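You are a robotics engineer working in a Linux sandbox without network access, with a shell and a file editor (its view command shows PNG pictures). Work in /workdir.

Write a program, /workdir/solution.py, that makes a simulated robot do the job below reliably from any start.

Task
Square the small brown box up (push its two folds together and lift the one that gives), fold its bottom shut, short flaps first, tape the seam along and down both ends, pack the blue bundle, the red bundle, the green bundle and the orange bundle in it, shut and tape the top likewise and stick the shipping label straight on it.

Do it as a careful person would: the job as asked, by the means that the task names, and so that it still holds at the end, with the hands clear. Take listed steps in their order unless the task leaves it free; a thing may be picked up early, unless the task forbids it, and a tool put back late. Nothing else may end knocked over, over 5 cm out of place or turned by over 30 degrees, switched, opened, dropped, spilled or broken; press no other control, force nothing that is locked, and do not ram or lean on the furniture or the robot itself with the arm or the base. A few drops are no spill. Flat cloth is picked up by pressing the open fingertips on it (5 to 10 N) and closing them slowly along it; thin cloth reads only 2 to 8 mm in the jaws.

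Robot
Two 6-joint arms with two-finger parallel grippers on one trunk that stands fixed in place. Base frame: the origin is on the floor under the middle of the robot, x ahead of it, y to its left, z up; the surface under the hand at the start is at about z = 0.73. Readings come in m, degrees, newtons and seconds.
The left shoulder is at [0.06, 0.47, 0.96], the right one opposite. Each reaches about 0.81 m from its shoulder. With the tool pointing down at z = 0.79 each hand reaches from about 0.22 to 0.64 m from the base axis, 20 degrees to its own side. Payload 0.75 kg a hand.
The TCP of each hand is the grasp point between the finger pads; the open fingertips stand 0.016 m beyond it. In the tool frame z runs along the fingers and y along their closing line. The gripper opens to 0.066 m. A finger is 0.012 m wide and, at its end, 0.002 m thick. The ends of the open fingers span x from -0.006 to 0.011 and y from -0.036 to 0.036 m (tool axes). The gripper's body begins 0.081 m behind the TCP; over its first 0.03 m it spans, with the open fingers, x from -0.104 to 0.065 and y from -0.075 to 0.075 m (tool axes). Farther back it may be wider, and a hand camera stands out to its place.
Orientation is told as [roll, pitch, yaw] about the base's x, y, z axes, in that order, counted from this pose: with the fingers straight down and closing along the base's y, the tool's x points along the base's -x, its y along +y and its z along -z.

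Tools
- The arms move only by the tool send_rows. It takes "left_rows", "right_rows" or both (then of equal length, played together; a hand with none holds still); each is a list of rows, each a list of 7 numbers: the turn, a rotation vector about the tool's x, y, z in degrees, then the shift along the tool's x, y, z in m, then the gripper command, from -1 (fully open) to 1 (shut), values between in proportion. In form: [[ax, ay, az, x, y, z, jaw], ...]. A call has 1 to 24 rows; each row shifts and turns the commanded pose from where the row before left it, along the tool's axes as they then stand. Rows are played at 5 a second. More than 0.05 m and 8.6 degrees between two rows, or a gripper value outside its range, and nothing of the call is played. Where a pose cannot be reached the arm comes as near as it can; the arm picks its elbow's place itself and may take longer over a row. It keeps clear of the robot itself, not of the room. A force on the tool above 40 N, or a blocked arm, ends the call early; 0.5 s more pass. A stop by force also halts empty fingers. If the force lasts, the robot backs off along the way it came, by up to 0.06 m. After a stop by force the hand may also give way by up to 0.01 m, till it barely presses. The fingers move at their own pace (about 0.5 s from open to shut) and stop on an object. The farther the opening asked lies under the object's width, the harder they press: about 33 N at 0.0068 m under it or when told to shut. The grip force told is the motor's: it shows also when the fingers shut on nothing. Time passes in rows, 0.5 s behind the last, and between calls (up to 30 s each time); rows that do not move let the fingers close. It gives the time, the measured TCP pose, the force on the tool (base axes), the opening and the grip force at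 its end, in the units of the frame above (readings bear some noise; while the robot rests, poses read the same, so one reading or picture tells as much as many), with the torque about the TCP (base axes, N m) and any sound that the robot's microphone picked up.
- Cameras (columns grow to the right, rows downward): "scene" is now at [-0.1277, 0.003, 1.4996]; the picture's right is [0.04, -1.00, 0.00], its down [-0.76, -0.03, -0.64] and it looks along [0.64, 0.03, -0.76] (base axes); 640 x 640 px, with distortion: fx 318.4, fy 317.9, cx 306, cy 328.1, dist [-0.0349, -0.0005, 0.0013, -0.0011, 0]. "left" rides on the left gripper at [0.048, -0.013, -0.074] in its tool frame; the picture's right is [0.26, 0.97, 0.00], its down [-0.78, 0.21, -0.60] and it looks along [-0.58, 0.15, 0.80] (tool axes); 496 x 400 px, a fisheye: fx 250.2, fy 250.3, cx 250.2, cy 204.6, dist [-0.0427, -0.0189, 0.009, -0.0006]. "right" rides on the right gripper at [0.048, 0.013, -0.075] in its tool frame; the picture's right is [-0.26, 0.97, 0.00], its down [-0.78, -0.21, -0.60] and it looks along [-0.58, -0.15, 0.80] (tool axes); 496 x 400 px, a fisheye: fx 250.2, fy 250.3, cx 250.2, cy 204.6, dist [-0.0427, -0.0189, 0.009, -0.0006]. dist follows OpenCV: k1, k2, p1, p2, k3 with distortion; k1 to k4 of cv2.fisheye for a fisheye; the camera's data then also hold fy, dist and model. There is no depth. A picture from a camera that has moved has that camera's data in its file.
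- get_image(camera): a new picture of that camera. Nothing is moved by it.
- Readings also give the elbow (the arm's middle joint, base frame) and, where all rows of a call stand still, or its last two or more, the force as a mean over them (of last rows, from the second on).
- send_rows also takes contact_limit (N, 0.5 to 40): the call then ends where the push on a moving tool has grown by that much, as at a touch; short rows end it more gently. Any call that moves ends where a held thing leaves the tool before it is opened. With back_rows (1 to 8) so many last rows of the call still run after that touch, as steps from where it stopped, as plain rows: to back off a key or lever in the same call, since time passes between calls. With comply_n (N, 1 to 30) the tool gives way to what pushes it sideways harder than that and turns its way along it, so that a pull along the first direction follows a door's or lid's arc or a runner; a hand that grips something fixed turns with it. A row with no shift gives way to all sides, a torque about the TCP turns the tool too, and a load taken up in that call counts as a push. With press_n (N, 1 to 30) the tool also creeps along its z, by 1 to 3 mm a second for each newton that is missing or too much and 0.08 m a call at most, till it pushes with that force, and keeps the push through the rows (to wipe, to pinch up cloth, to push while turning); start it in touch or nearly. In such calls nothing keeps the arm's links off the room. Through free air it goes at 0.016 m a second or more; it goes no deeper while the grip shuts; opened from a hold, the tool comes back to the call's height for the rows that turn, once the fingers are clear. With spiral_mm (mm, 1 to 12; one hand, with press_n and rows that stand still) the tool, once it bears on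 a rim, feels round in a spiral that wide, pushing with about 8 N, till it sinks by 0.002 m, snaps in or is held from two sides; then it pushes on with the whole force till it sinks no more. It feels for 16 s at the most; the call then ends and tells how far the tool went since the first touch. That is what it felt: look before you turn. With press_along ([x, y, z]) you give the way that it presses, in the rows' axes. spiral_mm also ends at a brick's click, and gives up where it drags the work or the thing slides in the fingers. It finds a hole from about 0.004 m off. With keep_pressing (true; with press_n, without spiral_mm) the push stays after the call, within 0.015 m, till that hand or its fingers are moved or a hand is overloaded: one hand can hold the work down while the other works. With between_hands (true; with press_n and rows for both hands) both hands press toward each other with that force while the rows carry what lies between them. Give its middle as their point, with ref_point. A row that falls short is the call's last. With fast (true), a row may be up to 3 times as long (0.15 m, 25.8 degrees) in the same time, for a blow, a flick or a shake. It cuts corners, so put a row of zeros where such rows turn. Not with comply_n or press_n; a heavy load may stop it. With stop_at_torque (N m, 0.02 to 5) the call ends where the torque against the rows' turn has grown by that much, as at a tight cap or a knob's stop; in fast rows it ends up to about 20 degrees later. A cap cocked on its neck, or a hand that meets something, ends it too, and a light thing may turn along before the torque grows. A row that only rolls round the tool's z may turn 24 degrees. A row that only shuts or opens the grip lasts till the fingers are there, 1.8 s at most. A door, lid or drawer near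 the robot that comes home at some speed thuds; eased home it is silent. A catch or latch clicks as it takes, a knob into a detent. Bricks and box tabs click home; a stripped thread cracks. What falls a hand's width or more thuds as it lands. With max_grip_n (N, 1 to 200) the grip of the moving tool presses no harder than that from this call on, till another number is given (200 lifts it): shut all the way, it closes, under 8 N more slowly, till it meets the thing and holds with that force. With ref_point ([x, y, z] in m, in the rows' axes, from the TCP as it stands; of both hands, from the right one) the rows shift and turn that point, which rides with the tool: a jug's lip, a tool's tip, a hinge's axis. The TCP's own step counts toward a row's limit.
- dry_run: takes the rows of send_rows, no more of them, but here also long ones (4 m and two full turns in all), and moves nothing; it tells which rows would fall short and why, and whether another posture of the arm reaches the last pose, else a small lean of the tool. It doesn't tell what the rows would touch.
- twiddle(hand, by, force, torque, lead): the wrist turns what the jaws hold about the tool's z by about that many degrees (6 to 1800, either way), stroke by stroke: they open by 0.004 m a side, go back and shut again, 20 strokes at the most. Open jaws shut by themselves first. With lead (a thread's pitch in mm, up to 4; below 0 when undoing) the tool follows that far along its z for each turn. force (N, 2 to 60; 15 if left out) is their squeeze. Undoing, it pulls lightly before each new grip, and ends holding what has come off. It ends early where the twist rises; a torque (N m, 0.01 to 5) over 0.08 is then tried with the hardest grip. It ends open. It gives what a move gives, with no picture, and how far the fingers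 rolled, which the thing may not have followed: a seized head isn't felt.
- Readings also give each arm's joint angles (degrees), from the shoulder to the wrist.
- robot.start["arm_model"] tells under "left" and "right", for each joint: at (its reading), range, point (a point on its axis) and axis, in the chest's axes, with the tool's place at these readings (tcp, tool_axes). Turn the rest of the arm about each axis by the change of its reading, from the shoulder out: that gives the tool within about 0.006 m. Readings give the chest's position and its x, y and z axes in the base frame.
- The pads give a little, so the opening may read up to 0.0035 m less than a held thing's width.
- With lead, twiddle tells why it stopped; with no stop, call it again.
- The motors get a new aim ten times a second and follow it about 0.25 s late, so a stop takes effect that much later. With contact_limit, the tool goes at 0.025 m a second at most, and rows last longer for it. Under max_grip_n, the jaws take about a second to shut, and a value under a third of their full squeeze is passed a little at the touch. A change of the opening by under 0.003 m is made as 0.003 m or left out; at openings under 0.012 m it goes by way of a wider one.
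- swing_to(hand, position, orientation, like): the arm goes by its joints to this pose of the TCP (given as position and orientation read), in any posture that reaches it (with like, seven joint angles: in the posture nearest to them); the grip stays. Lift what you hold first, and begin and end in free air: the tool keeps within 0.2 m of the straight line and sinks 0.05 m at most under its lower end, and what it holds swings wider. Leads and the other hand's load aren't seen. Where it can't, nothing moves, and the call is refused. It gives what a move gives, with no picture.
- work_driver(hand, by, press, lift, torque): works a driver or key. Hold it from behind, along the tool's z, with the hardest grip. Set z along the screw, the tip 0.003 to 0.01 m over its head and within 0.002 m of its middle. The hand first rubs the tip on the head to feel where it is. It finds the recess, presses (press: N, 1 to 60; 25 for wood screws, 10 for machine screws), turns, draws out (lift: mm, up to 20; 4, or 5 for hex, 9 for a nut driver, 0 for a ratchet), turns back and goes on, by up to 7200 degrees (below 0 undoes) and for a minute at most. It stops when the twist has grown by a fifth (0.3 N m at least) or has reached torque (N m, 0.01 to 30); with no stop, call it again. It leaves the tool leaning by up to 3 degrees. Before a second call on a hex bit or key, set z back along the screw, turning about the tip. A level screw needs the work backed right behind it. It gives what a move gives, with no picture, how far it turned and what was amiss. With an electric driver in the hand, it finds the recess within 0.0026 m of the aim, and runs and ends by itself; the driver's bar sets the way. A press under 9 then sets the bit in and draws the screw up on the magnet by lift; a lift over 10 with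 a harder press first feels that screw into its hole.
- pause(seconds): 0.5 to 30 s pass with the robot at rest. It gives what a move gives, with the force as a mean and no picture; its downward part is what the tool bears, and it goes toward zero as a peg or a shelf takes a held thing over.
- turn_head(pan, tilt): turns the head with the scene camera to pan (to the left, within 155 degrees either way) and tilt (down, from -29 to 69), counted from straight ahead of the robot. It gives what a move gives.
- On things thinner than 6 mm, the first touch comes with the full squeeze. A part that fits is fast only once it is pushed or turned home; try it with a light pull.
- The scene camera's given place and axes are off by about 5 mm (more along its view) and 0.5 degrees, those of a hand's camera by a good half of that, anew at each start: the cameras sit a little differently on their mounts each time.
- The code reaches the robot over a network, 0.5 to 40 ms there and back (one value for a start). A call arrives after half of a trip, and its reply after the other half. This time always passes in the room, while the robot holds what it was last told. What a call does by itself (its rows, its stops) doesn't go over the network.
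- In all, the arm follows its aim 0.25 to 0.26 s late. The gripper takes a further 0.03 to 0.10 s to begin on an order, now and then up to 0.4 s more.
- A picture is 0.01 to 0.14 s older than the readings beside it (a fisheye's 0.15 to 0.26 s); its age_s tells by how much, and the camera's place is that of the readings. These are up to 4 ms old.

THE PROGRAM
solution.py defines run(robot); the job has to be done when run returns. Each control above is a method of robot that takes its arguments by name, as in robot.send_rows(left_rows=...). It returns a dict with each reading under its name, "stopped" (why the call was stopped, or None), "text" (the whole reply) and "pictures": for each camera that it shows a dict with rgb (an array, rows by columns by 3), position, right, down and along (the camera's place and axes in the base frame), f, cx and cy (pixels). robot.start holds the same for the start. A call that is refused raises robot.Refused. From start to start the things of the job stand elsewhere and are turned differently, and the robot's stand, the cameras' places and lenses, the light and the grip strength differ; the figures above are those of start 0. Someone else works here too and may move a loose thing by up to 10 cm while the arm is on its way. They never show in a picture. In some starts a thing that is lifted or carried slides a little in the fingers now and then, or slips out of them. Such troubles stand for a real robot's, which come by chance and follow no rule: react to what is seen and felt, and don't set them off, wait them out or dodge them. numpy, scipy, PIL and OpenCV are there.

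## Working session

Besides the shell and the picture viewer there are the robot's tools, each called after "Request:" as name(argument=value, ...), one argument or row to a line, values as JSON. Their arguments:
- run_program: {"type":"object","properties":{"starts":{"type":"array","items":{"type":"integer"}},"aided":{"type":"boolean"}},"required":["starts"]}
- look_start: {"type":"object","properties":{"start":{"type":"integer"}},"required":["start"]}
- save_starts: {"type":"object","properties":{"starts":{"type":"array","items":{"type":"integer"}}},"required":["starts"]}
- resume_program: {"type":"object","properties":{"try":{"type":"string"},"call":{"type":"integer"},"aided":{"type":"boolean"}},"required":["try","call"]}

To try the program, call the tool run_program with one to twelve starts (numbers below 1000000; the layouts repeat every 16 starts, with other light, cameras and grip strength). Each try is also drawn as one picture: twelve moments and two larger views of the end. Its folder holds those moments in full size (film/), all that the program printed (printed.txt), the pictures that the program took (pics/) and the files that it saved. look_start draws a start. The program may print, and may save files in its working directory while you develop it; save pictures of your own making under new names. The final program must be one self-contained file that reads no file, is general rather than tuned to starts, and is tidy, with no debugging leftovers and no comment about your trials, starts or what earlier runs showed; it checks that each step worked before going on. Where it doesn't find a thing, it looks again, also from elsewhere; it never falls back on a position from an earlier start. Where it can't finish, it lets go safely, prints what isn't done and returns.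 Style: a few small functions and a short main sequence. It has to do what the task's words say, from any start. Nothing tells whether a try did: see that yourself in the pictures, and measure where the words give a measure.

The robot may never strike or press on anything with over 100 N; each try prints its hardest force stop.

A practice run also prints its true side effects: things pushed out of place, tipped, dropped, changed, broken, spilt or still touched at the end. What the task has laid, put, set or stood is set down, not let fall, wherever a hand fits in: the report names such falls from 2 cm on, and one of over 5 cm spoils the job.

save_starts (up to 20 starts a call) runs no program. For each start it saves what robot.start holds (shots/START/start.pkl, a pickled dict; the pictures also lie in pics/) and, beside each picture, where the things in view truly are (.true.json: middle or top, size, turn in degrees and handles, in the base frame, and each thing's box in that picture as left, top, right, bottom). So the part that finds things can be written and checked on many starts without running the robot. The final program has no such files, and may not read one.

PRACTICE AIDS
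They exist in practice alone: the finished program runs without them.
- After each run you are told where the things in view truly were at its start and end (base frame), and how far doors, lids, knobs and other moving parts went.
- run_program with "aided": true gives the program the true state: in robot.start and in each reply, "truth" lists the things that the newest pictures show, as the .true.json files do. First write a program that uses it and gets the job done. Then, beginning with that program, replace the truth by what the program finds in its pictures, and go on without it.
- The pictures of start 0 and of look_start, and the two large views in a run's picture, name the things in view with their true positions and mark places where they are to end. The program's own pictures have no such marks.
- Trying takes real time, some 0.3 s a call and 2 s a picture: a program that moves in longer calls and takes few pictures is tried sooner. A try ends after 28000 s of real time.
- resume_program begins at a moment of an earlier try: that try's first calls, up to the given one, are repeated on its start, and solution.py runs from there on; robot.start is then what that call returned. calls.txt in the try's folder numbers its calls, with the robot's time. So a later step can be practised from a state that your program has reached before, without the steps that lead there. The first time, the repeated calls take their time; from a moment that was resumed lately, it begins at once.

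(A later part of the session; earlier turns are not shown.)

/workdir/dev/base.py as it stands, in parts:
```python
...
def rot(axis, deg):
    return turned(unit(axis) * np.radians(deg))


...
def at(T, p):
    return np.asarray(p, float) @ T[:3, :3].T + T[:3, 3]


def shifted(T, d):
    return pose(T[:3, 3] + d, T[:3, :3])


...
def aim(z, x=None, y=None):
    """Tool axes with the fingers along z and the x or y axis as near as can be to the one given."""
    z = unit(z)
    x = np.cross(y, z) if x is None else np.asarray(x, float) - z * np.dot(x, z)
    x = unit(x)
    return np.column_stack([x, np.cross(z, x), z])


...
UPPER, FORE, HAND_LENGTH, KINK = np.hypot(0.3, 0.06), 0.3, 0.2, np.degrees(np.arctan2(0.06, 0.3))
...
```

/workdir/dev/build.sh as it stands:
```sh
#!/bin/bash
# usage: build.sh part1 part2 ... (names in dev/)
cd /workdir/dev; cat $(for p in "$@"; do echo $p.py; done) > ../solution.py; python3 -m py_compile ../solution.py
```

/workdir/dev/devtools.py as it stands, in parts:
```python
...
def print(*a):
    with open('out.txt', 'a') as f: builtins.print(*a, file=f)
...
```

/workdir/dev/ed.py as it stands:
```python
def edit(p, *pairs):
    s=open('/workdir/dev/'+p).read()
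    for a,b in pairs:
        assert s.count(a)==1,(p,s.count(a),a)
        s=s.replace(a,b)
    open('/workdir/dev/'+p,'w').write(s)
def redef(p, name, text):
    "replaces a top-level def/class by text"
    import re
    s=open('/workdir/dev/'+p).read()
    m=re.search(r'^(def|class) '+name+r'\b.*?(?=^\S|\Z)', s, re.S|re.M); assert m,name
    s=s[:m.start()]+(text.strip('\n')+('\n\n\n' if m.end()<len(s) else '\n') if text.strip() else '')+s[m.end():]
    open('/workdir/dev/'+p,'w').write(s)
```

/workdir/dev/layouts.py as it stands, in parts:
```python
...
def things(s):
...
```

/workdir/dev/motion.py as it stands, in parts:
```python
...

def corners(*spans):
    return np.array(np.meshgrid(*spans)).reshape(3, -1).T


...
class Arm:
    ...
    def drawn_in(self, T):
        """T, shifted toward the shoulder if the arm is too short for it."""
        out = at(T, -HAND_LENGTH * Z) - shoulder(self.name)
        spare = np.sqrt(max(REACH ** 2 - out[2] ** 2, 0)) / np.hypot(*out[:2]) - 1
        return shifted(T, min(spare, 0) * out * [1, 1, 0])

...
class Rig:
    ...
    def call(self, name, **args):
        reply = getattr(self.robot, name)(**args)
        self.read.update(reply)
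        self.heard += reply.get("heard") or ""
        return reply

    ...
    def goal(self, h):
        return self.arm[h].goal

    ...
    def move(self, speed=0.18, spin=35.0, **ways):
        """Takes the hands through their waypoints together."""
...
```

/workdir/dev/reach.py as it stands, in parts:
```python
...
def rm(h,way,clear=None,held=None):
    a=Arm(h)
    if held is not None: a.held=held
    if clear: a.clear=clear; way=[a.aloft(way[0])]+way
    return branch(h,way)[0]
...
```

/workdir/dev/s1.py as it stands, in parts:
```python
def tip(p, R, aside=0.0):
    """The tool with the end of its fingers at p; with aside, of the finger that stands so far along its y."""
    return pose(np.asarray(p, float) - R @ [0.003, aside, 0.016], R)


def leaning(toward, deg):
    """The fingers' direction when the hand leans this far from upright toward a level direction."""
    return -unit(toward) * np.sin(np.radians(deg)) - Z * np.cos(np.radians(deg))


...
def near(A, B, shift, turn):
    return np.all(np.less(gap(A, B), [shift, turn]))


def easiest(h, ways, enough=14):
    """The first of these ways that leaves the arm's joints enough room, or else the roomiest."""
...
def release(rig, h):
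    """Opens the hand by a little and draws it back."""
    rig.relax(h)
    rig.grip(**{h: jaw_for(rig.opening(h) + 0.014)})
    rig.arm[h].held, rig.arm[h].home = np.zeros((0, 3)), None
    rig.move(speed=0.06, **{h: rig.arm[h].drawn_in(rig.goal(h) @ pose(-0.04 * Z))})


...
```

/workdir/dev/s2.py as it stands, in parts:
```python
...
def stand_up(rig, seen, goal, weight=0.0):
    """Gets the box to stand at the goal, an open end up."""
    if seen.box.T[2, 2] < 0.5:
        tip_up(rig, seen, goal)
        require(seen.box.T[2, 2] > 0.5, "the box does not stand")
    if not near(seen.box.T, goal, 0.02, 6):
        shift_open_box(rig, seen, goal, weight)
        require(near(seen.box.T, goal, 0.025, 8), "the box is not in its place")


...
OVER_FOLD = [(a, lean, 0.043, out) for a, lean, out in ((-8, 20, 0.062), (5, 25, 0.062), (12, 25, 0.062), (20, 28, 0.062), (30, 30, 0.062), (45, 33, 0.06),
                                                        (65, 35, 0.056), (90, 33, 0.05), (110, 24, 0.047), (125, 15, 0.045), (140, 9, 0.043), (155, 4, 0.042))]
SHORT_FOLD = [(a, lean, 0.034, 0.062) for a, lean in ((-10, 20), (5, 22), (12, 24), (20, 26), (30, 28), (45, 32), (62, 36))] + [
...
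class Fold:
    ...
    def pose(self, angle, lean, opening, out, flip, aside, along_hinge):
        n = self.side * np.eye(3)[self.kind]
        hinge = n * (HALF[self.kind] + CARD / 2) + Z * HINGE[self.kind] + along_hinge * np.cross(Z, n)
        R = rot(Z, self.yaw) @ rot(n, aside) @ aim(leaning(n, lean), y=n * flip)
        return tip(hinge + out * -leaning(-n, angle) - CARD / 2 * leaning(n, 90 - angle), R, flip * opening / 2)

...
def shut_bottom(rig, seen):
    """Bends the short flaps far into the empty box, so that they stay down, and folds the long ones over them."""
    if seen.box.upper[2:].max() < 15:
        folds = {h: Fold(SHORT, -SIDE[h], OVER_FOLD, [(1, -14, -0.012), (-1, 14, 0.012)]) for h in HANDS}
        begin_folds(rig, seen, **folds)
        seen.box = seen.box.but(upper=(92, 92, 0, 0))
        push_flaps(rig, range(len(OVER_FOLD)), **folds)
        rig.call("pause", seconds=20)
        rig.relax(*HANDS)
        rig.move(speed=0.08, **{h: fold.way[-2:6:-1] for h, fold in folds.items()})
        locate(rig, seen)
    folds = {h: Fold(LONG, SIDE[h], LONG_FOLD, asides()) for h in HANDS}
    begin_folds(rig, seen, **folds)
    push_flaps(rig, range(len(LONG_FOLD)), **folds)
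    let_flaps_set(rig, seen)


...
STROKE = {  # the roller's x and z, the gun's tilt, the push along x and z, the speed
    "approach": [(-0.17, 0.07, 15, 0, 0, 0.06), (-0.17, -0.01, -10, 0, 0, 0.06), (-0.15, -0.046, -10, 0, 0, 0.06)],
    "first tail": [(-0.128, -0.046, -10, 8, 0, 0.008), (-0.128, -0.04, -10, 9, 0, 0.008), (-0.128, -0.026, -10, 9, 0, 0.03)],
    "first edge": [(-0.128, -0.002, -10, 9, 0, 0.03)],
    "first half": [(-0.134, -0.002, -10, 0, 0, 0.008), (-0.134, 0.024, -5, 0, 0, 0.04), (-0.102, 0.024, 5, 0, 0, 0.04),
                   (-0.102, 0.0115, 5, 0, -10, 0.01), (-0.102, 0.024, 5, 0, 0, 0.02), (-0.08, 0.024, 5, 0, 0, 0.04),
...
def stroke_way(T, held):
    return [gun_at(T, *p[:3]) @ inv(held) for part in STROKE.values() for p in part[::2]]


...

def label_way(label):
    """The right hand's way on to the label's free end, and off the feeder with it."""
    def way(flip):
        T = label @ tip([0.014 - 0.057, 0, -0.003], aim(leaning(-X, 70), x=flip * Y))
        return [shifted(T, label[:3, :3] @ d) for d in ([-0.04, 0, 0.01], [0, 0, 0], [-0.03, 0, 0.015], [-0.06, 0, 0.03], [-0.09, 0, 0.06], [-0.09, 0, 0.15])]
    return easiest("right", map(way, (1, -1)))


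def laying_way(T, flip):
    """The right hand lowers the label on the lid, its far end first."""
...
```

```bash
cd /workdir && cat dev/layouts.py; cat /tmp/r3.py; cat dev/ed.py dev/res.sh dev/sum.sh dev/off.py dev/devtools.py
```

```text
exec(open('/workdir/dev/off.py').read())
import json
def things(s):
    T={}
    for f in glob.glob(f'/workdir/shots/{s}/pics/*.true.json'):
        d=json.load(open(f))
        for t in (d if isinstance(d,list) else d['things']): T[t['name']]=t
    if 'small brown box' not in T:
        for k,dy in (('small brown box left wall',-0.028),('small brown box back wall',0.164)):
            if k in T:
                a=-np.array(T[k]['axis']); yaw=np.degrees(np.arctan2(a[1],a[0])); T['small brown box']={'centre':list(np.round(np.array(T[k]['centre'])+rot(Z,yaw)@[0,dy,0],3)),'yaw':round(yaw-90)}
    return T
def rect(c,size,yaw):
    R=rot(Z,yaw)[:2,:2]; return np.array(c[:2])+np.array([[1,1],[1,-1],[-1,-1],[-1,1]])*np.array(size[:2])/2@R.T
if __name__=='__main__':
    ims=[]
    for s in range(16):
        T=things(s); im=np.full((250,440,3),255,np.uint8)
        f=lambda p: np.round(np.stack([220-p[:,1]*330,290-p[:,0]*330],1)).astype(np.int32)
        if 'small brown box' not in T: print(s,list(T)); continue
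        b=T['small brown box']; B=pose(b['centre'],rot(Z,b['yaw']+90))
        for P in ([[-.143,.11],[.143,.11],[.143,-.275],[-.143,-.275]],[[-.061,.11],[.061,.11],[.061,-.275],[-.061,-.275]]):
            cv2.polylines(im,[f(at(B,np.c_[P,np.zeros(4)]))],True,(160,100,0),1)
        gaps=[]
        for k,t in T.items():
            if 'box' in k or 'size' not in t: continue
            P=rect(t['centre'],t['size'],t['yaw']); col={'blue':(0,0,255),'red':(255,0,0),'green':(0,160,0),'orange':(255,140,0)}.get(k.split()[0],(0,0,0))
            cv2.polylines(im,[f(P)],True,col,1)
            if 'bundle' in k:
                Q=at(inv(B),np.c_[np.concatenate([np.linspace(P[i],P[(i+1)%4],30) for i in range(4)]),np.zeros(120)]); Q=Q[np.abs(Q[:,0])<.07]
                if len(Q): gaps.append(Q[:,1].min()-.11)
        cv2.line(im,(0,int(290-.23*330)),(440,int(290-.23*330)),(128,128,128)); cv2.line(im,(220,240),(220,250),(0,0,0))
        cv2.putText(im,str(s),(3,16),0,0.6,(0,0,0),2); ims.append(im)
        lab=T.get('shipping label'); l=at(inv(B),lab['centre']) if lab else None
        print(s,b['centre'][:2],b['yaw'],'left gap',np.round(min(gaps),3) if gaps else None,'label',lab and (lab['centre'][:2],lab['yaw']),np.round(l[:2],3) if lab else '', 'leaf',T.get('leaflet',{}).get('centre'),T.get('leaflet',{}).get('yaw'),'gun',T.get('red tape gun',{}).get('centre'),T.get('red tape gun',{}).get('yaw'))
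    sheet(ims,4)
__name__='x'
exec(open('/workdir/dev/layouts.py').read().split("if __name__")[0])
exec(open('/workdir/dev/reach.py').read())
for s in range(16):
    l=things(s)['shipping label']; seen=SimpleNamespace(label=pose(l['centre'],rot(Z,l['yaw']+90)),table=(.29 if s in (10,12) else .24,.6))
    t=time.time(); B,T=taping_place(seen,TUBE),taping_place(seen,LID)
    ob,ot=place(*B[:2,3],heading(B)),place(*T[:2,3],heading(T))
    print(s,B[:2,3],round(heading(B)),{k:round(v) for k,v in ob.items() if k in 'up bs bl bg ba sl' and v<8},T[:2,3],round(heading(T)),{k:round(v) for k,v in ot.items() if k not in 'up bs bl bg ba sl' and v<8},round(time.time()-t,1))
def edit(p, *pairs):
    s=open('/workdir/dev/'+p).read()
    for a,b in pairs:
        assert s.count(a)==1,(p,s.count(a),a)
        s=s.replace(a,b)
    open('/workdir/dev/'+p,'w').write(s)
def redef(p, name, text):
    "replaces a top-level def/class by text"
    import re
    s=open('/workdir/dev/'+p).read()
    m=re.search(r'^(def|class) '+name+r'\b.*?(?=^\S|\Z)', s, re.S|re.M); assert m,name
    s=s[:m.start()]+(text.strip('\n')+('\n\n\n' if m.end()<len(s) else '\n') if text.strip() else '')+s[m.end():]
    open('/workdir/dev/'+p,'w').write(s)
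#!/bin/bash
# res.sh RUN CALL JOBINDEX [python lines before] : builds a resume program
cd /workdir; printf '@guarded\ndef run(robot):\n    rig, seen = resume(robot, "%s", %s)\n    %s\n    work(rig, seen, JOB[%s:])\n' "$1" "$2" "${4:-pass}" "$3" > dev/t2.py; dev/build.sh base motion vision find s1 s2 main devtools t2
#!/bin/bash
# sum.sh RUN : the notable lines of each start
cd /workdir; for d in runs/$1_start*; do echo "== ${d#runs/}"; grep -E "laid|Trouble|STOP|EXC|REFUSED|NOTE|thud|Not done|All done|on lid|inspect|calibr" $d/out.txt | sed 's/the commanded pose is now the measured one//; s/rip, rip/rip/g; s/\(rip\)\+/r/g' | cut -c1-${2:-150}; done
# offline helpers
for _p in ['base','motion','vision','find']: exec(open(f'/workdir/dev/{_p}.py').read())
import pickle, glob, time, types
from PIL import Image
np.set_printoptions(precision=4, suppress=True, linewidth=200)
def load(run):
    f=open(sorted(glob.glob(f'/workdir/runs/{run}/log.pkl') or glob.glob(f'/workdir/runs/{run}*/log.pkl'))[0],'rb'); L=[]
    while True:
        try: L.append(pickle.load(f))
        except (EOFError,pickle.UnpicklingError): return L
def sheet(ims,cols=3,out='/tmp/m.png',scale=1):
    ims=[Image.fromarray(np.ascontiguousarray(np.clip(i,0,255).astype(np.uint8))) for i in ims]
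    ims=[i.resize((int(i.width*scale),int(i.height*scale)),Image.LANCZOS) for i in ims] if scale!=1 else ims
    w=max(i.width for i in ims);h=max(i.height for i in ims)
    W=Image.new('RGB',(w*min(cols,len(ims)),h*((len(ims)+cols-1)//cols)))
    for k,i in enumerate(ims): W.paste(i,((k%cols)*w,(k//cols)*h))
    W.save(out)
def view_of(e,rig=None):
    "the View of a logged picture; with the calibration that the run had, or else the rig's"
    if rig is None:
        rig=Rig(types.SimpleNamespace(start={})); rig.mount=dict(e.get('mount',{}))
        for h in HANDS: rig.arm[h].__dict__.update(e['arm'][h])
    rig.read=dict(e['read']); rig.call=lambda name,**k: {'pictures':{e['camera']:e['pic']}}
    v=look(rig,e['camera'])[0]; v.rgb=e['pic']['rgb']; v.n=e['n']; v.rig=rig; v.truth={t['name']:t for t in e['read'].get('truth',[])}
    return v
def raw_views(run,upto=10**9):
    L=[e for e in load(run) if 'pic' in e and e['n']<=upto]; rig=Rig(types.SimpleNamespace(start={}))
    for h in HANDS: rig.arm[h].__dict__.update(L[0]['arm'][h])
    V=[view_of(e,rig) for e in L]; T={}
    for v in V: T.update(v.truth)
    return rig,V,T
def overlay(v,blocks,colour=None,up=1,reach=3,centre=None,size=(496,400),others=()):
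    c=np.array(v.rgb.shape[1::-1])/2 if centre is None else v.pixels(np.array(centre)); M=np.array([[up,0,size[0]/2-up*c[0]],[0,up,size[1]/2-up*c[1]]],float)
    if v.fisheye: M=-M+[[0,0,size[0]],[0,0,size[1]]]
    im=cv2.warpAffine(v.rgb,M,size,flags=cv2.INTER_CUBIC); f=lambda p: tuple(np.round((M@[*p,1])*16).astype(int))
    if blocks:
        i,l,s=outline(blocks,v.T[:3,3],others,step=0.005)
        if len(i):
            for p in v.pixels(spots(blocks,i,l)): cv2.circle(im,f(p),10,(0,255,0),-1,cv2.LINE_AA,4)
        if colour:
            for p in edges(v,v.T,colour,blocks,others,reach)[0][3]: cv2.circle(im,f(p),18,(0,0,255),-1,cv2.LINE_AA,4)
    cv2.putText(im,f"{v.n}{v.name[0]}",(3,16),0,0.6,(0,255,0),2)
    return im
def heading(T): return np.degrees(np.arctan2(T[1, 0], T[0, 0]))
def err(T,t,turn=0,period=360): return f"{np.round((T[:2,3]-t['centre'][:2])*1000).astype(int)}{wrap(heading(T)+turn-t['yaw'],period):+.0f}"

import pickle, os, time, sys, builtins, glob, traceback
np.set_printoptions(precision=4, suppress=True, linewidth=200)
def print(*a):
    with open('out.txt', 'a') as f: builtins.print(*a, file=f)
_call, _play = Rig.call, Rig.play
def _dump(self):
    e = getattr(self, '_entry', None)
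    if e is None: return
    e['arm'] = {h: dict(self.arm[h].__dict__) for h in HANDS}
    e['mount'] = dict(self.mount)
    with open('log.pkl', 'ab') as f: pickle.dump(e, f)
    self._entry = None
def _pack(seen):
    f = lambda v: dict(BOX=1,T=v.T,opening=v.opening,upper=v.upper,lower=v.lower) if isinstance(v, Box) else [f(x) for x in v] if isinstance(v, list) else v
    return None if seen is None else {k: f(v) for k, v in seen.__dict__.items()}
def _unpack(d):
    f = lambda v: Box(v['T'],v['opening'],v['upper'],v['lower']) if isinstance(v, dict) and 'BOX' in v else [f(x) for x in v] if isinstance(v, list) else v
    return None if d is None else SimpleNamespace(**{'likely': [], 'taped': False, 'borrowed': {}, **{k: f(v) for k, v in d.items()}})
def _logged(self, name, **args):
    _dump(self)
    f, stack, seen = sys._getframe(1), [], None
    while f and f.f_code.co_name not in ('run', 'attempt'):
        stack.append(f.f_code.co_name); seen = f.f_locals.get('seen', seen); f = f.f_back
    try: reply = _call(self, name, **args)
    except self.robot.Refused as x:
        print('   REFUSED', getattr(self, 'n', 0), name, str(x)[:120]); raise
    self.n = getattr(self, 'n', 0) + 1
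    seen = seen or (f and f.f_locals.get('seen'))
    e = dict(n=self.n, name=name, args=args, read={k: v for k, v in self.read.items() if k not in ('pictures', 'arm_model')}, stack=stack[::-1], seen=pickle.dumps(_pack(seen)))
    if name == 'get_image': e['pic'] = reply['pictures'][args['camera']]; e['camera'] = args['camera']
    self._entry = e
    where = '/'.join(stack[::-1][:3])
    if reply['stopped']: print('   STOP', self.n, where, reply['stopped'][:80])
    for l in reply.get('text', '').split('\n'):
        if 'heard' in l and not ('rip' in l and 'snap' not in l and 'thud' not in l): print('   SOUND', self.n, where, l[:60])
        if 'out of reach' in l or 'leant' in l or 'slid' in l: print('   NOTE', self.n, where, l.replace('approached as far as the arm can','')[:130])
    if not ((reply['stopped'] or 'out of reach' in reply['text']) and name == 'send_rows'): _dump(self)
    return reply
def _played(self, *a, **k):
    try: return _play(self, *a, **k)
    finally: _dump(self)
Rig.call, Rig.play = _logged, _played
def resume(robot, run=None, n=None):
    "restores the state of the try that was resumed; finds the call by the robot's time if n is not given"
    r = Rig(robot); start = os.getcwd().split('_start')[-1]
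    path = f'/workdir/runs/{run}_start{start}/log.pkl' if os.path.exists(f'/workdir/runs/{run}_start{start}/log.pkl') else glob.glob(f'/workdir/runs/{run}*/log.pkl')[0]
    f = open(path, 'rb')
    while True:
        e = pickle.load(f)
        with open('log.pkl', 'ab') as g: pickle.dump({k: v for k, v in e.items() if k != 'pic'}, g)
        if e['n'] == n: break
    for h in HANDS: r.arm[h].__dict__.update(e['arm'][h]); r.arm[h].told_jaw=r.arm[h].jaw; r.arm[h].lead=(r.arm[h].load,r.arm[h].trim)
    r.mount = e['mount']; r.n = n
    r.read = {**e['read'], **robot.start}
    print('RESUMED', n)
    return r, _unpack(pickle.loads(e['seen']))
def guarded(f):
    def run(robot):
        try: f(robot)
        except Exception as x: print('EXC', repr(x)[:200], '<-', ' '.join(f"{t.name}:{t.lineno}" for t in traceback.extract_tb(x.__traceback__)[1:]))
    return run
def inspect(rig, seen):
    T = seen.box.T
    rig.grip(left=-1, right=-1)
    for h, s, back in (('left', 1, 0.16), ('right', -1, 0.13)):
        target = at(T, [s * 0.113, 0, 0.02])
        cands = []
        for lean in (55, 45, 35):
          for az in (0, 20, -20, 40, -40, 60):
            d = T[:3, :3] @ rot(Z, az * s) @ (s * X)
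            z = leaning(d, lean)
            cands += [[pose(target - back * z, aim(z, x=Z) @ rot(Y, 10))]]
        way = easiest(h, cands, 5)
        try:
            rig.enter(h, way); look(rig, h); park(rig, h)
        except Failed as x: print('inspect', x)
```

```bash
cd /workdir && python3 dev/layouts.py; cat dev/reach.py
```

```text
0 [0.374, -0.004] -67.0 left gap 0.043 label ([0.463, -0.37], -90.0) [-0.061 -0.372] leaf [0.71, -0.115, 0.863] -88.0 gun None None
1 [0.446, 0.023] -90.0 left gap 0.053 label ([0.521, -0.34], -90.0) [ 0.075 -0.363] leaf None None gun None None
2 [0.446, 0.022] -90.0 left gap 0.065 label ([0.521, -0.34], -90.0) [ 0.075 -0.362] leaf None None gun None None
3 [0.446, 0.072] -90.0 left gap 0.025 label ([0.391, -0.267], -105.0) [-0.055 -0.339] leaf None None gun None None
4 [0.422, 0.032] -90.0 left gap 0.022 label ([0.48, -0.323], -99.0) [ 0.058 -0.355] leaf None None gun None None
5 [0.446, 0.072] -90.0 left gap 0.028 label ([0.49, -0.265], -93.0) [ 0.044 -0.337] leaf None None gun None None
6 [np.float64(0.446), np.float64(0.072)] -90 left gap 0.054 label ([0.521, -0.29], -90.0) [ 0.075 -0.362] leaf [0.735, -0.01, 0.863] -90.0 gun None None
7 [0.473, 0.027] -91.0 left gap 0.018 label ([0.487, -0.315], -98.0) [ 0.02  -0.342] leaf None None gun None None
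8 [0.404, -0.047] -72.0 left gap 0.041 label ([0.529, -0.364], -98.0) [ 0.021 -0.34 ] leaf None None gun None None
9 [np.float64(0.446), np.float64(-0.028)] -90 left gap 0.018 label ([0.521, -0.39], -90.0) [ 0.075 -0.362] leaf [0.735, -0.11, 0.863] -90.0 gun None None
10 [np.float64(0.455), np.float64(-0.02)] -89 left gap 0.046 label ([0.546, -0.38], -83.0) [ 0.085 -0.362] leaf None None gun None None
11 [np.float64(0.45), np.float64(0.151)] -91 left gap 0.018 label ([0.534, -0.215], -87.0) [ 0.09  -0.364] leaf None None gun None None
12 [np.float64(0.443), np.float64(0.084)] -93 left gap 0.03 label ([0.529, -0.334], -71.0) [ 0.108 -0.413] leaf None None gun None None
13 [0.421, 0.039] -93.0 left gap 0.165 label ([0.49, -0.317], -101.0) [ 0.088 -0.352] leaf None None gun None None
14 [np.float64(0.431), np.float64(-0.038)] -88 left gap 0.064 label ([0.521, -0.39], -90.0) [ 0.078 -0.355] leaf [0.735, -0.11, 0.863] -90.0 gun None None
15 [0.446, 0.022] -90.0 left gap 0.074 label ([0.521, -0.34], -90.0) [ 0.075 -0.362] leaf [0.735, -0.06, 0.863] -90.0 gun None None
exec(open('/workdir/dev/off.py').read()); exec(open('/workdir/dev/s1.py').read()); exec(open('/workdir/dev/s2.py').read())
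H=GUN_HELD
def rm(h,way,clear=None,held=None):
    a=Arm(h)
    if held is not None: a.held=held
    if clear: a.clear=clear; way=[a.aloft(way[0])]+way
    return branch(h,way)[0]
def both(ways,clear): return min(rm(h,w,clear) for h,w in ways.items())
def place(x,y,az):
    B,T=resting(x,y,az,0,TUBE),resting(x,y,az,0,LID); out={}; gun=at(inv(GUN_GRIP),rim(GUN))
    L=Box(lying(.41,-.15)).T; f,s=stand_up_ways(L,B)
    out['up']=both({h:easiest(h,([L@pinch(h,52)@pose(-.06*Z)]+[b@pinch(h,52) for b in f]+[b@pinch(h,l) for b in s] for l in (-10,0,12,24))) for h in HANDS},.965)
    out['bs']=both({h:Fold(SHORT,-SIDE[h],OVER_FOLD,[(1,-14,-.012),(-1,14,.012)]).plan(h,B) for h in HANDS},1.046)
    out['bl']=both({'left':Fold(LONG,-1,LONG_FOLD,asides()).plan('left',B),'right':Fold(LONG,1,LONG_FOLD,asides()).plan('right',B)},1.046)
    out['bg']=rm('right',stroke_way(B,H),1.015,gun); out['ba']=min(rm('left',astride_way(B),1.015),rm('left',astride_way(B)[:1]+beside_way(B)))
    out['sl']=both(squeeze_ways(lifted_way(B,resting(.4,-.01,90,0,TUBE),.004),sliding_hooks),.965)
    out['sh']=both(open_box_ways(resting(.36,.03,90,0,LID),T),.965)
    out['ts']=both({'left':Fold(SHORT,1,SHORT_FOLD,[(1,0,-.04)]).plan('left',T),'right':SPANNER.plan('right',T)},.965)
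    out['tl']=both({'left':Fold(LONG,-1,LONG_FOLD,[(1,-15,.07)]).plan('left',T),'right':Fold(LONG,1,LONG_FOLD,asides(.05)).plan('right',T)},.965)
    out['tg']=rm('right',stroke_way(T,H),.965,gun); out['ta']=min(rm('left',astride_way(T),.965),rm('left',astride_way(T)[:1]+beside_way(T)))
    out['lb']=min(max(rm('right',laying_way(T,f),.965) for f in (1,-1)),rm('left',dab_way(T@LABEL_PLACE,.03,aim(leaning(X,25),x=X)),.965))
    return out
if __name__=='__main__':
    for az in (135,145,155):
        for x in (.34,.37,.40):
            row=[]
            for y in (-.11,-.08,-.05,-.02,.01):
                o=place(x,y,az); row.append(f"{y}:"+(','.join(f'{k}{v:.0f}' if v>-90 else k+'X' for k,v in o.items() if v<4) or 'ok'))
            print(az,x,' | '.join(row),flush=True)
```

```bash
cd /workdir && python3 dev/trace.py 082_start26 2>/dev/null | grep -n "shut_bottom" | head -50 | cut -c1-220; cat dev/trace.py
```

```text
87:238 shut_bottom/begin_folds/reach_for_box box[405 -95 874] az146 th87 l-1 L[-3 -2 1]
88:242 shut_bottom/begin_folds/reach_for_box box[405 -95 874] az146 th87 l-1 R[-2 2 0]
89:243 shut_bottom/begin_folds/reach_for_box box[405 -95 874] az146 th87 l-1 L[-1 -0 1] R[-0 1 -1]
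90:244 shut_bottom/begin_folds/reach_for_box box[405 -95 874] az146 th87 l-1 L[5 1 -2] R[2 -4 0]
91:245 shut_bottom/begin_folds/reach_for_box box[405 -95 874] az146 th87 l-1 L[3 -0 -2] R[2 -3 -2]
92:248 shut_bottom/push_flaps box[405 -95 874] az146 th87 l-1 L[2 1 3] R[2 -2 1]
93:249 shut_bottom/push_flaps box[404 -96 874] az148 th87 l5 r5 L[-2 -1 -1] R[1 -1 1]
94:250 shut_bottom/push_flaps box[404 -96 874] az148 th87 l12 r12 L[-1 -1 -1] R[1 -0 -1]
95:251 shut_bottom/push_flaps box[404 -95 874] az147 th88 l22 r23 L[-0 -0 -1] R[-2 0 -2]
96:252 shut_bottom/push_flaps box[405 -95 874] az147 th88 l32 r29 L[-0 0 -2] R[2 -1 -0]
97:253 shut_bottom/push_flaps box[404 -95 874] az146 th88 l49 r46 L[0 -0 -1] R[-0 -0 1]
98:254 shut_bottom/push_flaps box[404 -95 874] az147 th88 l67 r62 L[1 -0 1] R[-1 1 6]
99:255 shut_bottom/push_flaps box[405 -95 874] az146 th88 l97 r94 L[3 2 -3] R[-7 5 -1]
100:256 shut_bottom/push_flaps box[405 -95 874] az146 th88 l119 r118 L[1 3 -5] R[-3 1 -6]
101:257 shut_bottom/push_flaps box[404 -95 874] az146 th88 l135 r134 L[-0 3 -6] R[-2 -0 -8]
102:258 shut_bottom/push_flaps box[404 -96 874] az146 th88 l145 r145 L[1 2 -4] R[-3 -0 -6]
103:259 shut_bottom/push_flaps box[407 -96 874] az146 th94 l151 r151 L[7 1 1] R[-2 -1 -0]
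104:261 shut_bottom/_played box[398 -97 915] az155 tilt6 roll-2 th92 b-6 l121 r120 L[-12 -10 3] R[1 -0 -2]
# trace.py RUN [from [to]] [-f step] : true state per call
exec(open('/workdir/dev/off.py').read())
import sys, argparse, warnings; warnings.simplefilter("ignore")
def box_truth(t):
    th=t['left wall']['now'] if 'left wall' in t else t['right wall']['now'] if 'right wall' in t else 180-t['back wall']['now']
    c,s=np.cos(np.radians(th)),np.sin(np.radians(th)); d=np.array([-c,s,0]); o=np.array([s,c,0])
    W={'front':np.array([0,-.08425,0]),'back':np.array([-.165*c,-.0825+.165*s+.00175,0]),'left':np.array([.11,-.0825,0])+.0825*d+.00175*o,'right':np.array([-.11,-.0825,0])+.0825*d-.00175*o}
    A=[];Q=[]
    for k,v in t.items():
        w=k.split()
        if k=='small brown box': A.append(W['front']); Q.append(v['centre'])
        elif w[0] in W and w[-1]=='wall': A.append(W[w[0]]); Q.append(v['centre'])
        elif w[0] in W and w[-1]=='flap': A.append(W[w[0]]+Z*(1 if w[1]=='top' else -1)*(.061 if w[0] in ('front','back') else .057)); Q.append(v['pivot'])
    A,Q=np.array(A),np.array(Q); R=Rot.align_vectors(Q-Q.mean(0),A-A.mean(0))[0].as_matrix()
    return pose(Q.mean(0)+R@([-.0825*c,-.0825+.0825*s,0]-A.mean(0)),R),th
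def truth_of(e): return {t['name'].replace('small brown box ',''):t for t in e['read'].get('truth',[])}
def hand(e,h):
    r=Rig(types.SimpleNamespace(start=e['read'])); r.arm[h].__dict__.update(e['arm'][h]); return r.pose(h), r.goal(h)
mm=lambda v: ' '.join(f'{x*1000:.0f}' for x in v)
def state(e,things=''):
    t=truth_of(e); out=''
    try:
        B,th=box_truth(t); up=abs(B[2,2])
        fl=sorted((k[0] if k[0]!='b' else 'b',round(v['now'])) for k,v in t.items() if 'flap' in k and (('top' in k)==(B[2,2]>0) if up>.7 else abs(v['now'])>3 and v['now']<80))
        out=f"box[{mm(B[:3,3])}] az{heading(B):.0f}"+(f" tilt{np.degrees(np.arccos(min(1,up))):.0f}" if .02<up<.9995 else '')+(f" roll{np.degrees(np.arcsin(B[2,0])):.0f}" if abs(B[2,0])>.02 else '')+f" th{th:.0f} "+' '.join(f'{k}{v}' for k,v in fl if v)
    except Exception as x: B=None
    for h in HANDS:
        if h+'_rows' in e['args'] or e['args'].get('hand')==h:
            P,G=hand(e,h); out+=f" {h[0].upper()}[{mm(P[:3,3]-G[:3,3])}]"
            if 'F' in things: out+=f"F{np.round(e['read'][h+'_contact_force']).astype(int)}"
            if 'o' in things: out+=f"o{e['read'][h+'_opening']*1000:.0f}"
            if 'q' in things: out+=f"q{np.round(e['arm'][h]['q']).astype(int)}"
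    for k,v in t.items():
        if ('b' in things and 'bundle' in k) or ('g' in things and 'gun' in k) or ('l' in things and k=='shipping label'):
            out+=f" {k.split()[0][:2]}[{mm(v['centre'])}]y{v['yaw']:.0f}"+(f"t{v['tilt']}" if v['tilt'] else '')
    return out
if __name__=='__main__':
    a=argparse.ArgumentParser(); a.add_argument('run'); a.add_argument('lo',type=int,nargs='?',default=0); a.add_argument('hi',type=int,nargs='?',default=10**6)
    a.add_argument('-f',default=None); a.add_argument('-t',default=''); a.add_argument('-s',action='store_true'); a.add_argument('-d',type=int,default=2); a=a.parse_args()
    for d in sorted(glob.glob(f'/workdir/runs/{a.run}')) or sorted(glob.glob(f'/workdir/runs/{a.run}_*')):
        L=load(d.split('/')[-1]); print('==',d.split('/')[-1],len(L),'calls',L[-1]['read']['time_s'],'s')
        for i,e in enumerate(L):
            if not a.lo<=e['n']<=a.hi or (a.f and not any(f in e['stack'] for f in a.f.split(','))): continue
            if a.s:
                if i+1<len(L) and L[i+1]['stack'][:a.d]==e['stack'][:a.d]: continue
                if len(e['stack'])>=a.d and e['stack'][a.d-1] in ('call','look','grip','park','rise','move','settle','swing','survey','seek','enter','travel') and i+1<len(L): continue
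            elif e['name']!='send_rows' or 'travel' in e['stack'] or 'grip' in e['stack'] and 'o' not in a.t: continue
            print(e['n'],'/'.join(s for s in e['stack'][:max(a.d,3) if not a.s else a.d] if s not in ('call','play','move')),state(e,a.t))
```

```bash
cd /workdir && cat > /tmp/e.py <<'EOF'
exec(open('/workdir/dev/ed.py').read())
edit('s2.py',
 ("(125, 15, 0.045), (140, 9, 0.043), (155, 4, 0.042))]","(125, 15, 0.045), (136, 11, 0.044))]"),
 ("        rig.call(\"pause\", seconds=20)\n","        rig.call(\"pause\", seconds=30)\n"),
 ('"approach": [(-0.17, 0.07, 15, 0, 0, 0.06), (-0.17, -0.01, -10, 0, 0, 0.06), (-0.15, -0.046, -10, 0, 0, 0.06)],',
  '"approach": [(-0.155, 0.07, 15, 0, 0, 0.06), (-0.152, 0.02, 0, 0, 0, 0.06), (-0.15, -0.046, -10, 0, 0, 0.06)],'),
 ("for part in STROKE.values() for p in part[::2]]","for part in STROKE.values() for p in part]"),
 ("    if not near(seen.box.T, goal, 0.02, 6):\n        shift_open_box","    if not near(seen.box.T, goal, 0.013, 4.5):\n        shift_open_box"),
)
redef('s2.py','label_way','''
def label_way(label):
    """The right hand's way on to the label's free end, and off the feeder with it; it lies as flat as the trunk lets it."""
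    def hold(flip, x, z):
        poses = [label @ tip([x - 0.043, 0, z - 0.003], aim(leaning(-X, lean), x=flip * Y)) for lean in range(70, 35, -5)]
        return next(filter(clear_of_trunk, poses), poses[-1])
    stations = ((-0.04, 0.01), (0, 0), (-0.03, 0.015), (-0.06, 0.03), (-0.09, 0.06), (-0.09, 0.15))
    return easiest("right", ([hold(flip, *station) for station in stations] for flip in (1, -1)))
''')
edit('s1.py',
 ("    rig.move(speed=0.06, **{h: rig.arm[h].drawn_in(rig.goal(h) @ pose(-0.04 * Z))})",
  "    back = rig.goal(h) @ pose(-0.04 * Z)\n    rig.move(speed=0.06, **{h: rig.arm[h].drawn_in(back if clear_of_trunk(back) else shifted(rig.goal(h), 0.04 * Z))})"))
edit('motion.py',
 ("def corners(*spans):",'''def clear_of_trunk(T):
    x, _, z = at(T, -HAND_LENGTH * Z)
    return x > 0.2 or z > 0.9 + 1.4 * (0.19 - x)


def corners(*spans):'''))
edit('main.py') if 0 else None
EOF
python3 /tmp/e.py; grep -n "way\[-2:6" dev/s2.py; python3 /tmp/r3.py; cat > /tmp/l.py <<'EOF'
__name__='x'
exec(open('/workdir/dev/layouts.py').read().split("if __name__")[0])
exec(open('/workdir/dev/reach.py').read())
for s in range(16):
    l=things(s)['shipping label']; L=pose(l['centre'],rot(Z,l['yaw']+90)); w=label_way(L)
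    print(s,[round(np.degrees(np.arccos(-T[2,2]))) for T in w], round(rm('right',w,.965)))
EOF
python3 /tmp/l.py
```

```text
225:        rig.move(speed=0.08, **{h: fold.way[-2:6:-1] for h, fold in folds.items()})
0 [ 0.38 -0.09] 148 {} [ 0.38 -0.08] 145 {} 1.8
1 [ 0.38 -0.09] 148 {} [ 0.38 -0.08] 145 {} 1.8
2 [ 0.38 -0.09] 148 {} [ 0.38 -0.08] 145 {} 1.8
3 [ 0.39 -0.07] 148 {'bs': 2} [ 0.38 -0.06] 148 {} 1.8
4 [ 0.38 -0.09] 148 {} [ 0.38 -0.08] 145 {} 1.8
5 [ 0.37 -0.09] 145 {} [ 0.38 -0.05] 148 {} 1.8
6 [ 0.38 -0.09] 148 {} [ 0.38 -0.07] 145 {} 1.8
7 [ 0.38 -0.09] 148 {} [ 0.38 -0.08] 145 {} 1.7
8 [ 0.38 -0.09] 148 {} [ 0.38 -0.08] 145 {} 1.7
9 [ 0.38 -0.09] 148 {} [ 0.38 -0.08] 145 {} 1.8
10 [ 0.4  -0.09] 145 {} [ 0.4  -0.08] 142 {} 1.8
11 [ 0.38 -0.08] 148 {} [ 0.37 -0.03] 151 {} 1.7
12 [ 0.4  -0.09] 145 {} [ 0.4  -0.08] 142 {} 1.8
13 [ 0.38 -0.09] 148 {} [ 0.38 -0.08] 145 {} 1.7
14 [ 0.38 -0.09] 148 {} [ 0.38 -0.08] 145 {} 1.7
15 [ 0.38 -0.09] 148 {} [ 0.38 -0.08] 145 {} 1.7
0 [60, 70, 65, 60, 60, 70] 12
1 [70, 70, 70, 70, 70, 70] 21
2 [70, 70, 70, 70, 70, 70] 21
3 [45, 55, 50, 45, 45, 60] 27
4 [65, 70, 70, 65, 65, 70] 23
5 [70, 70, 70, 65, 65, 70] 28
6 [70, 70, 70, 70, 70, 70] 29
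7 [70, 70, 70, 65, 65, 70] 28
8 [70, 70, 70, 70, 70, 70] 26
9 [70, 70, 70, 70, 70, 70] 15
10 [70, 70, 70, 70, 70, 70] 17
11 [70, 70, 70, 70, 70, 70] 27
12 [70, 70, 70, 70, 70, 70] 16
13 [70, 70, 70, 70, 65, 70] 28
14 [70, 70, 70, 70, 70, 70] 15
15 [70, 70, 70, 70, 70, 70] 21
```

```bash
cd /workdir && dev/build.sh base motion vision find s1 s2 main devtools t3 && python3 -c "import ast;ast.parse(open('solution.py').read())"
```

```text
(no output)
```

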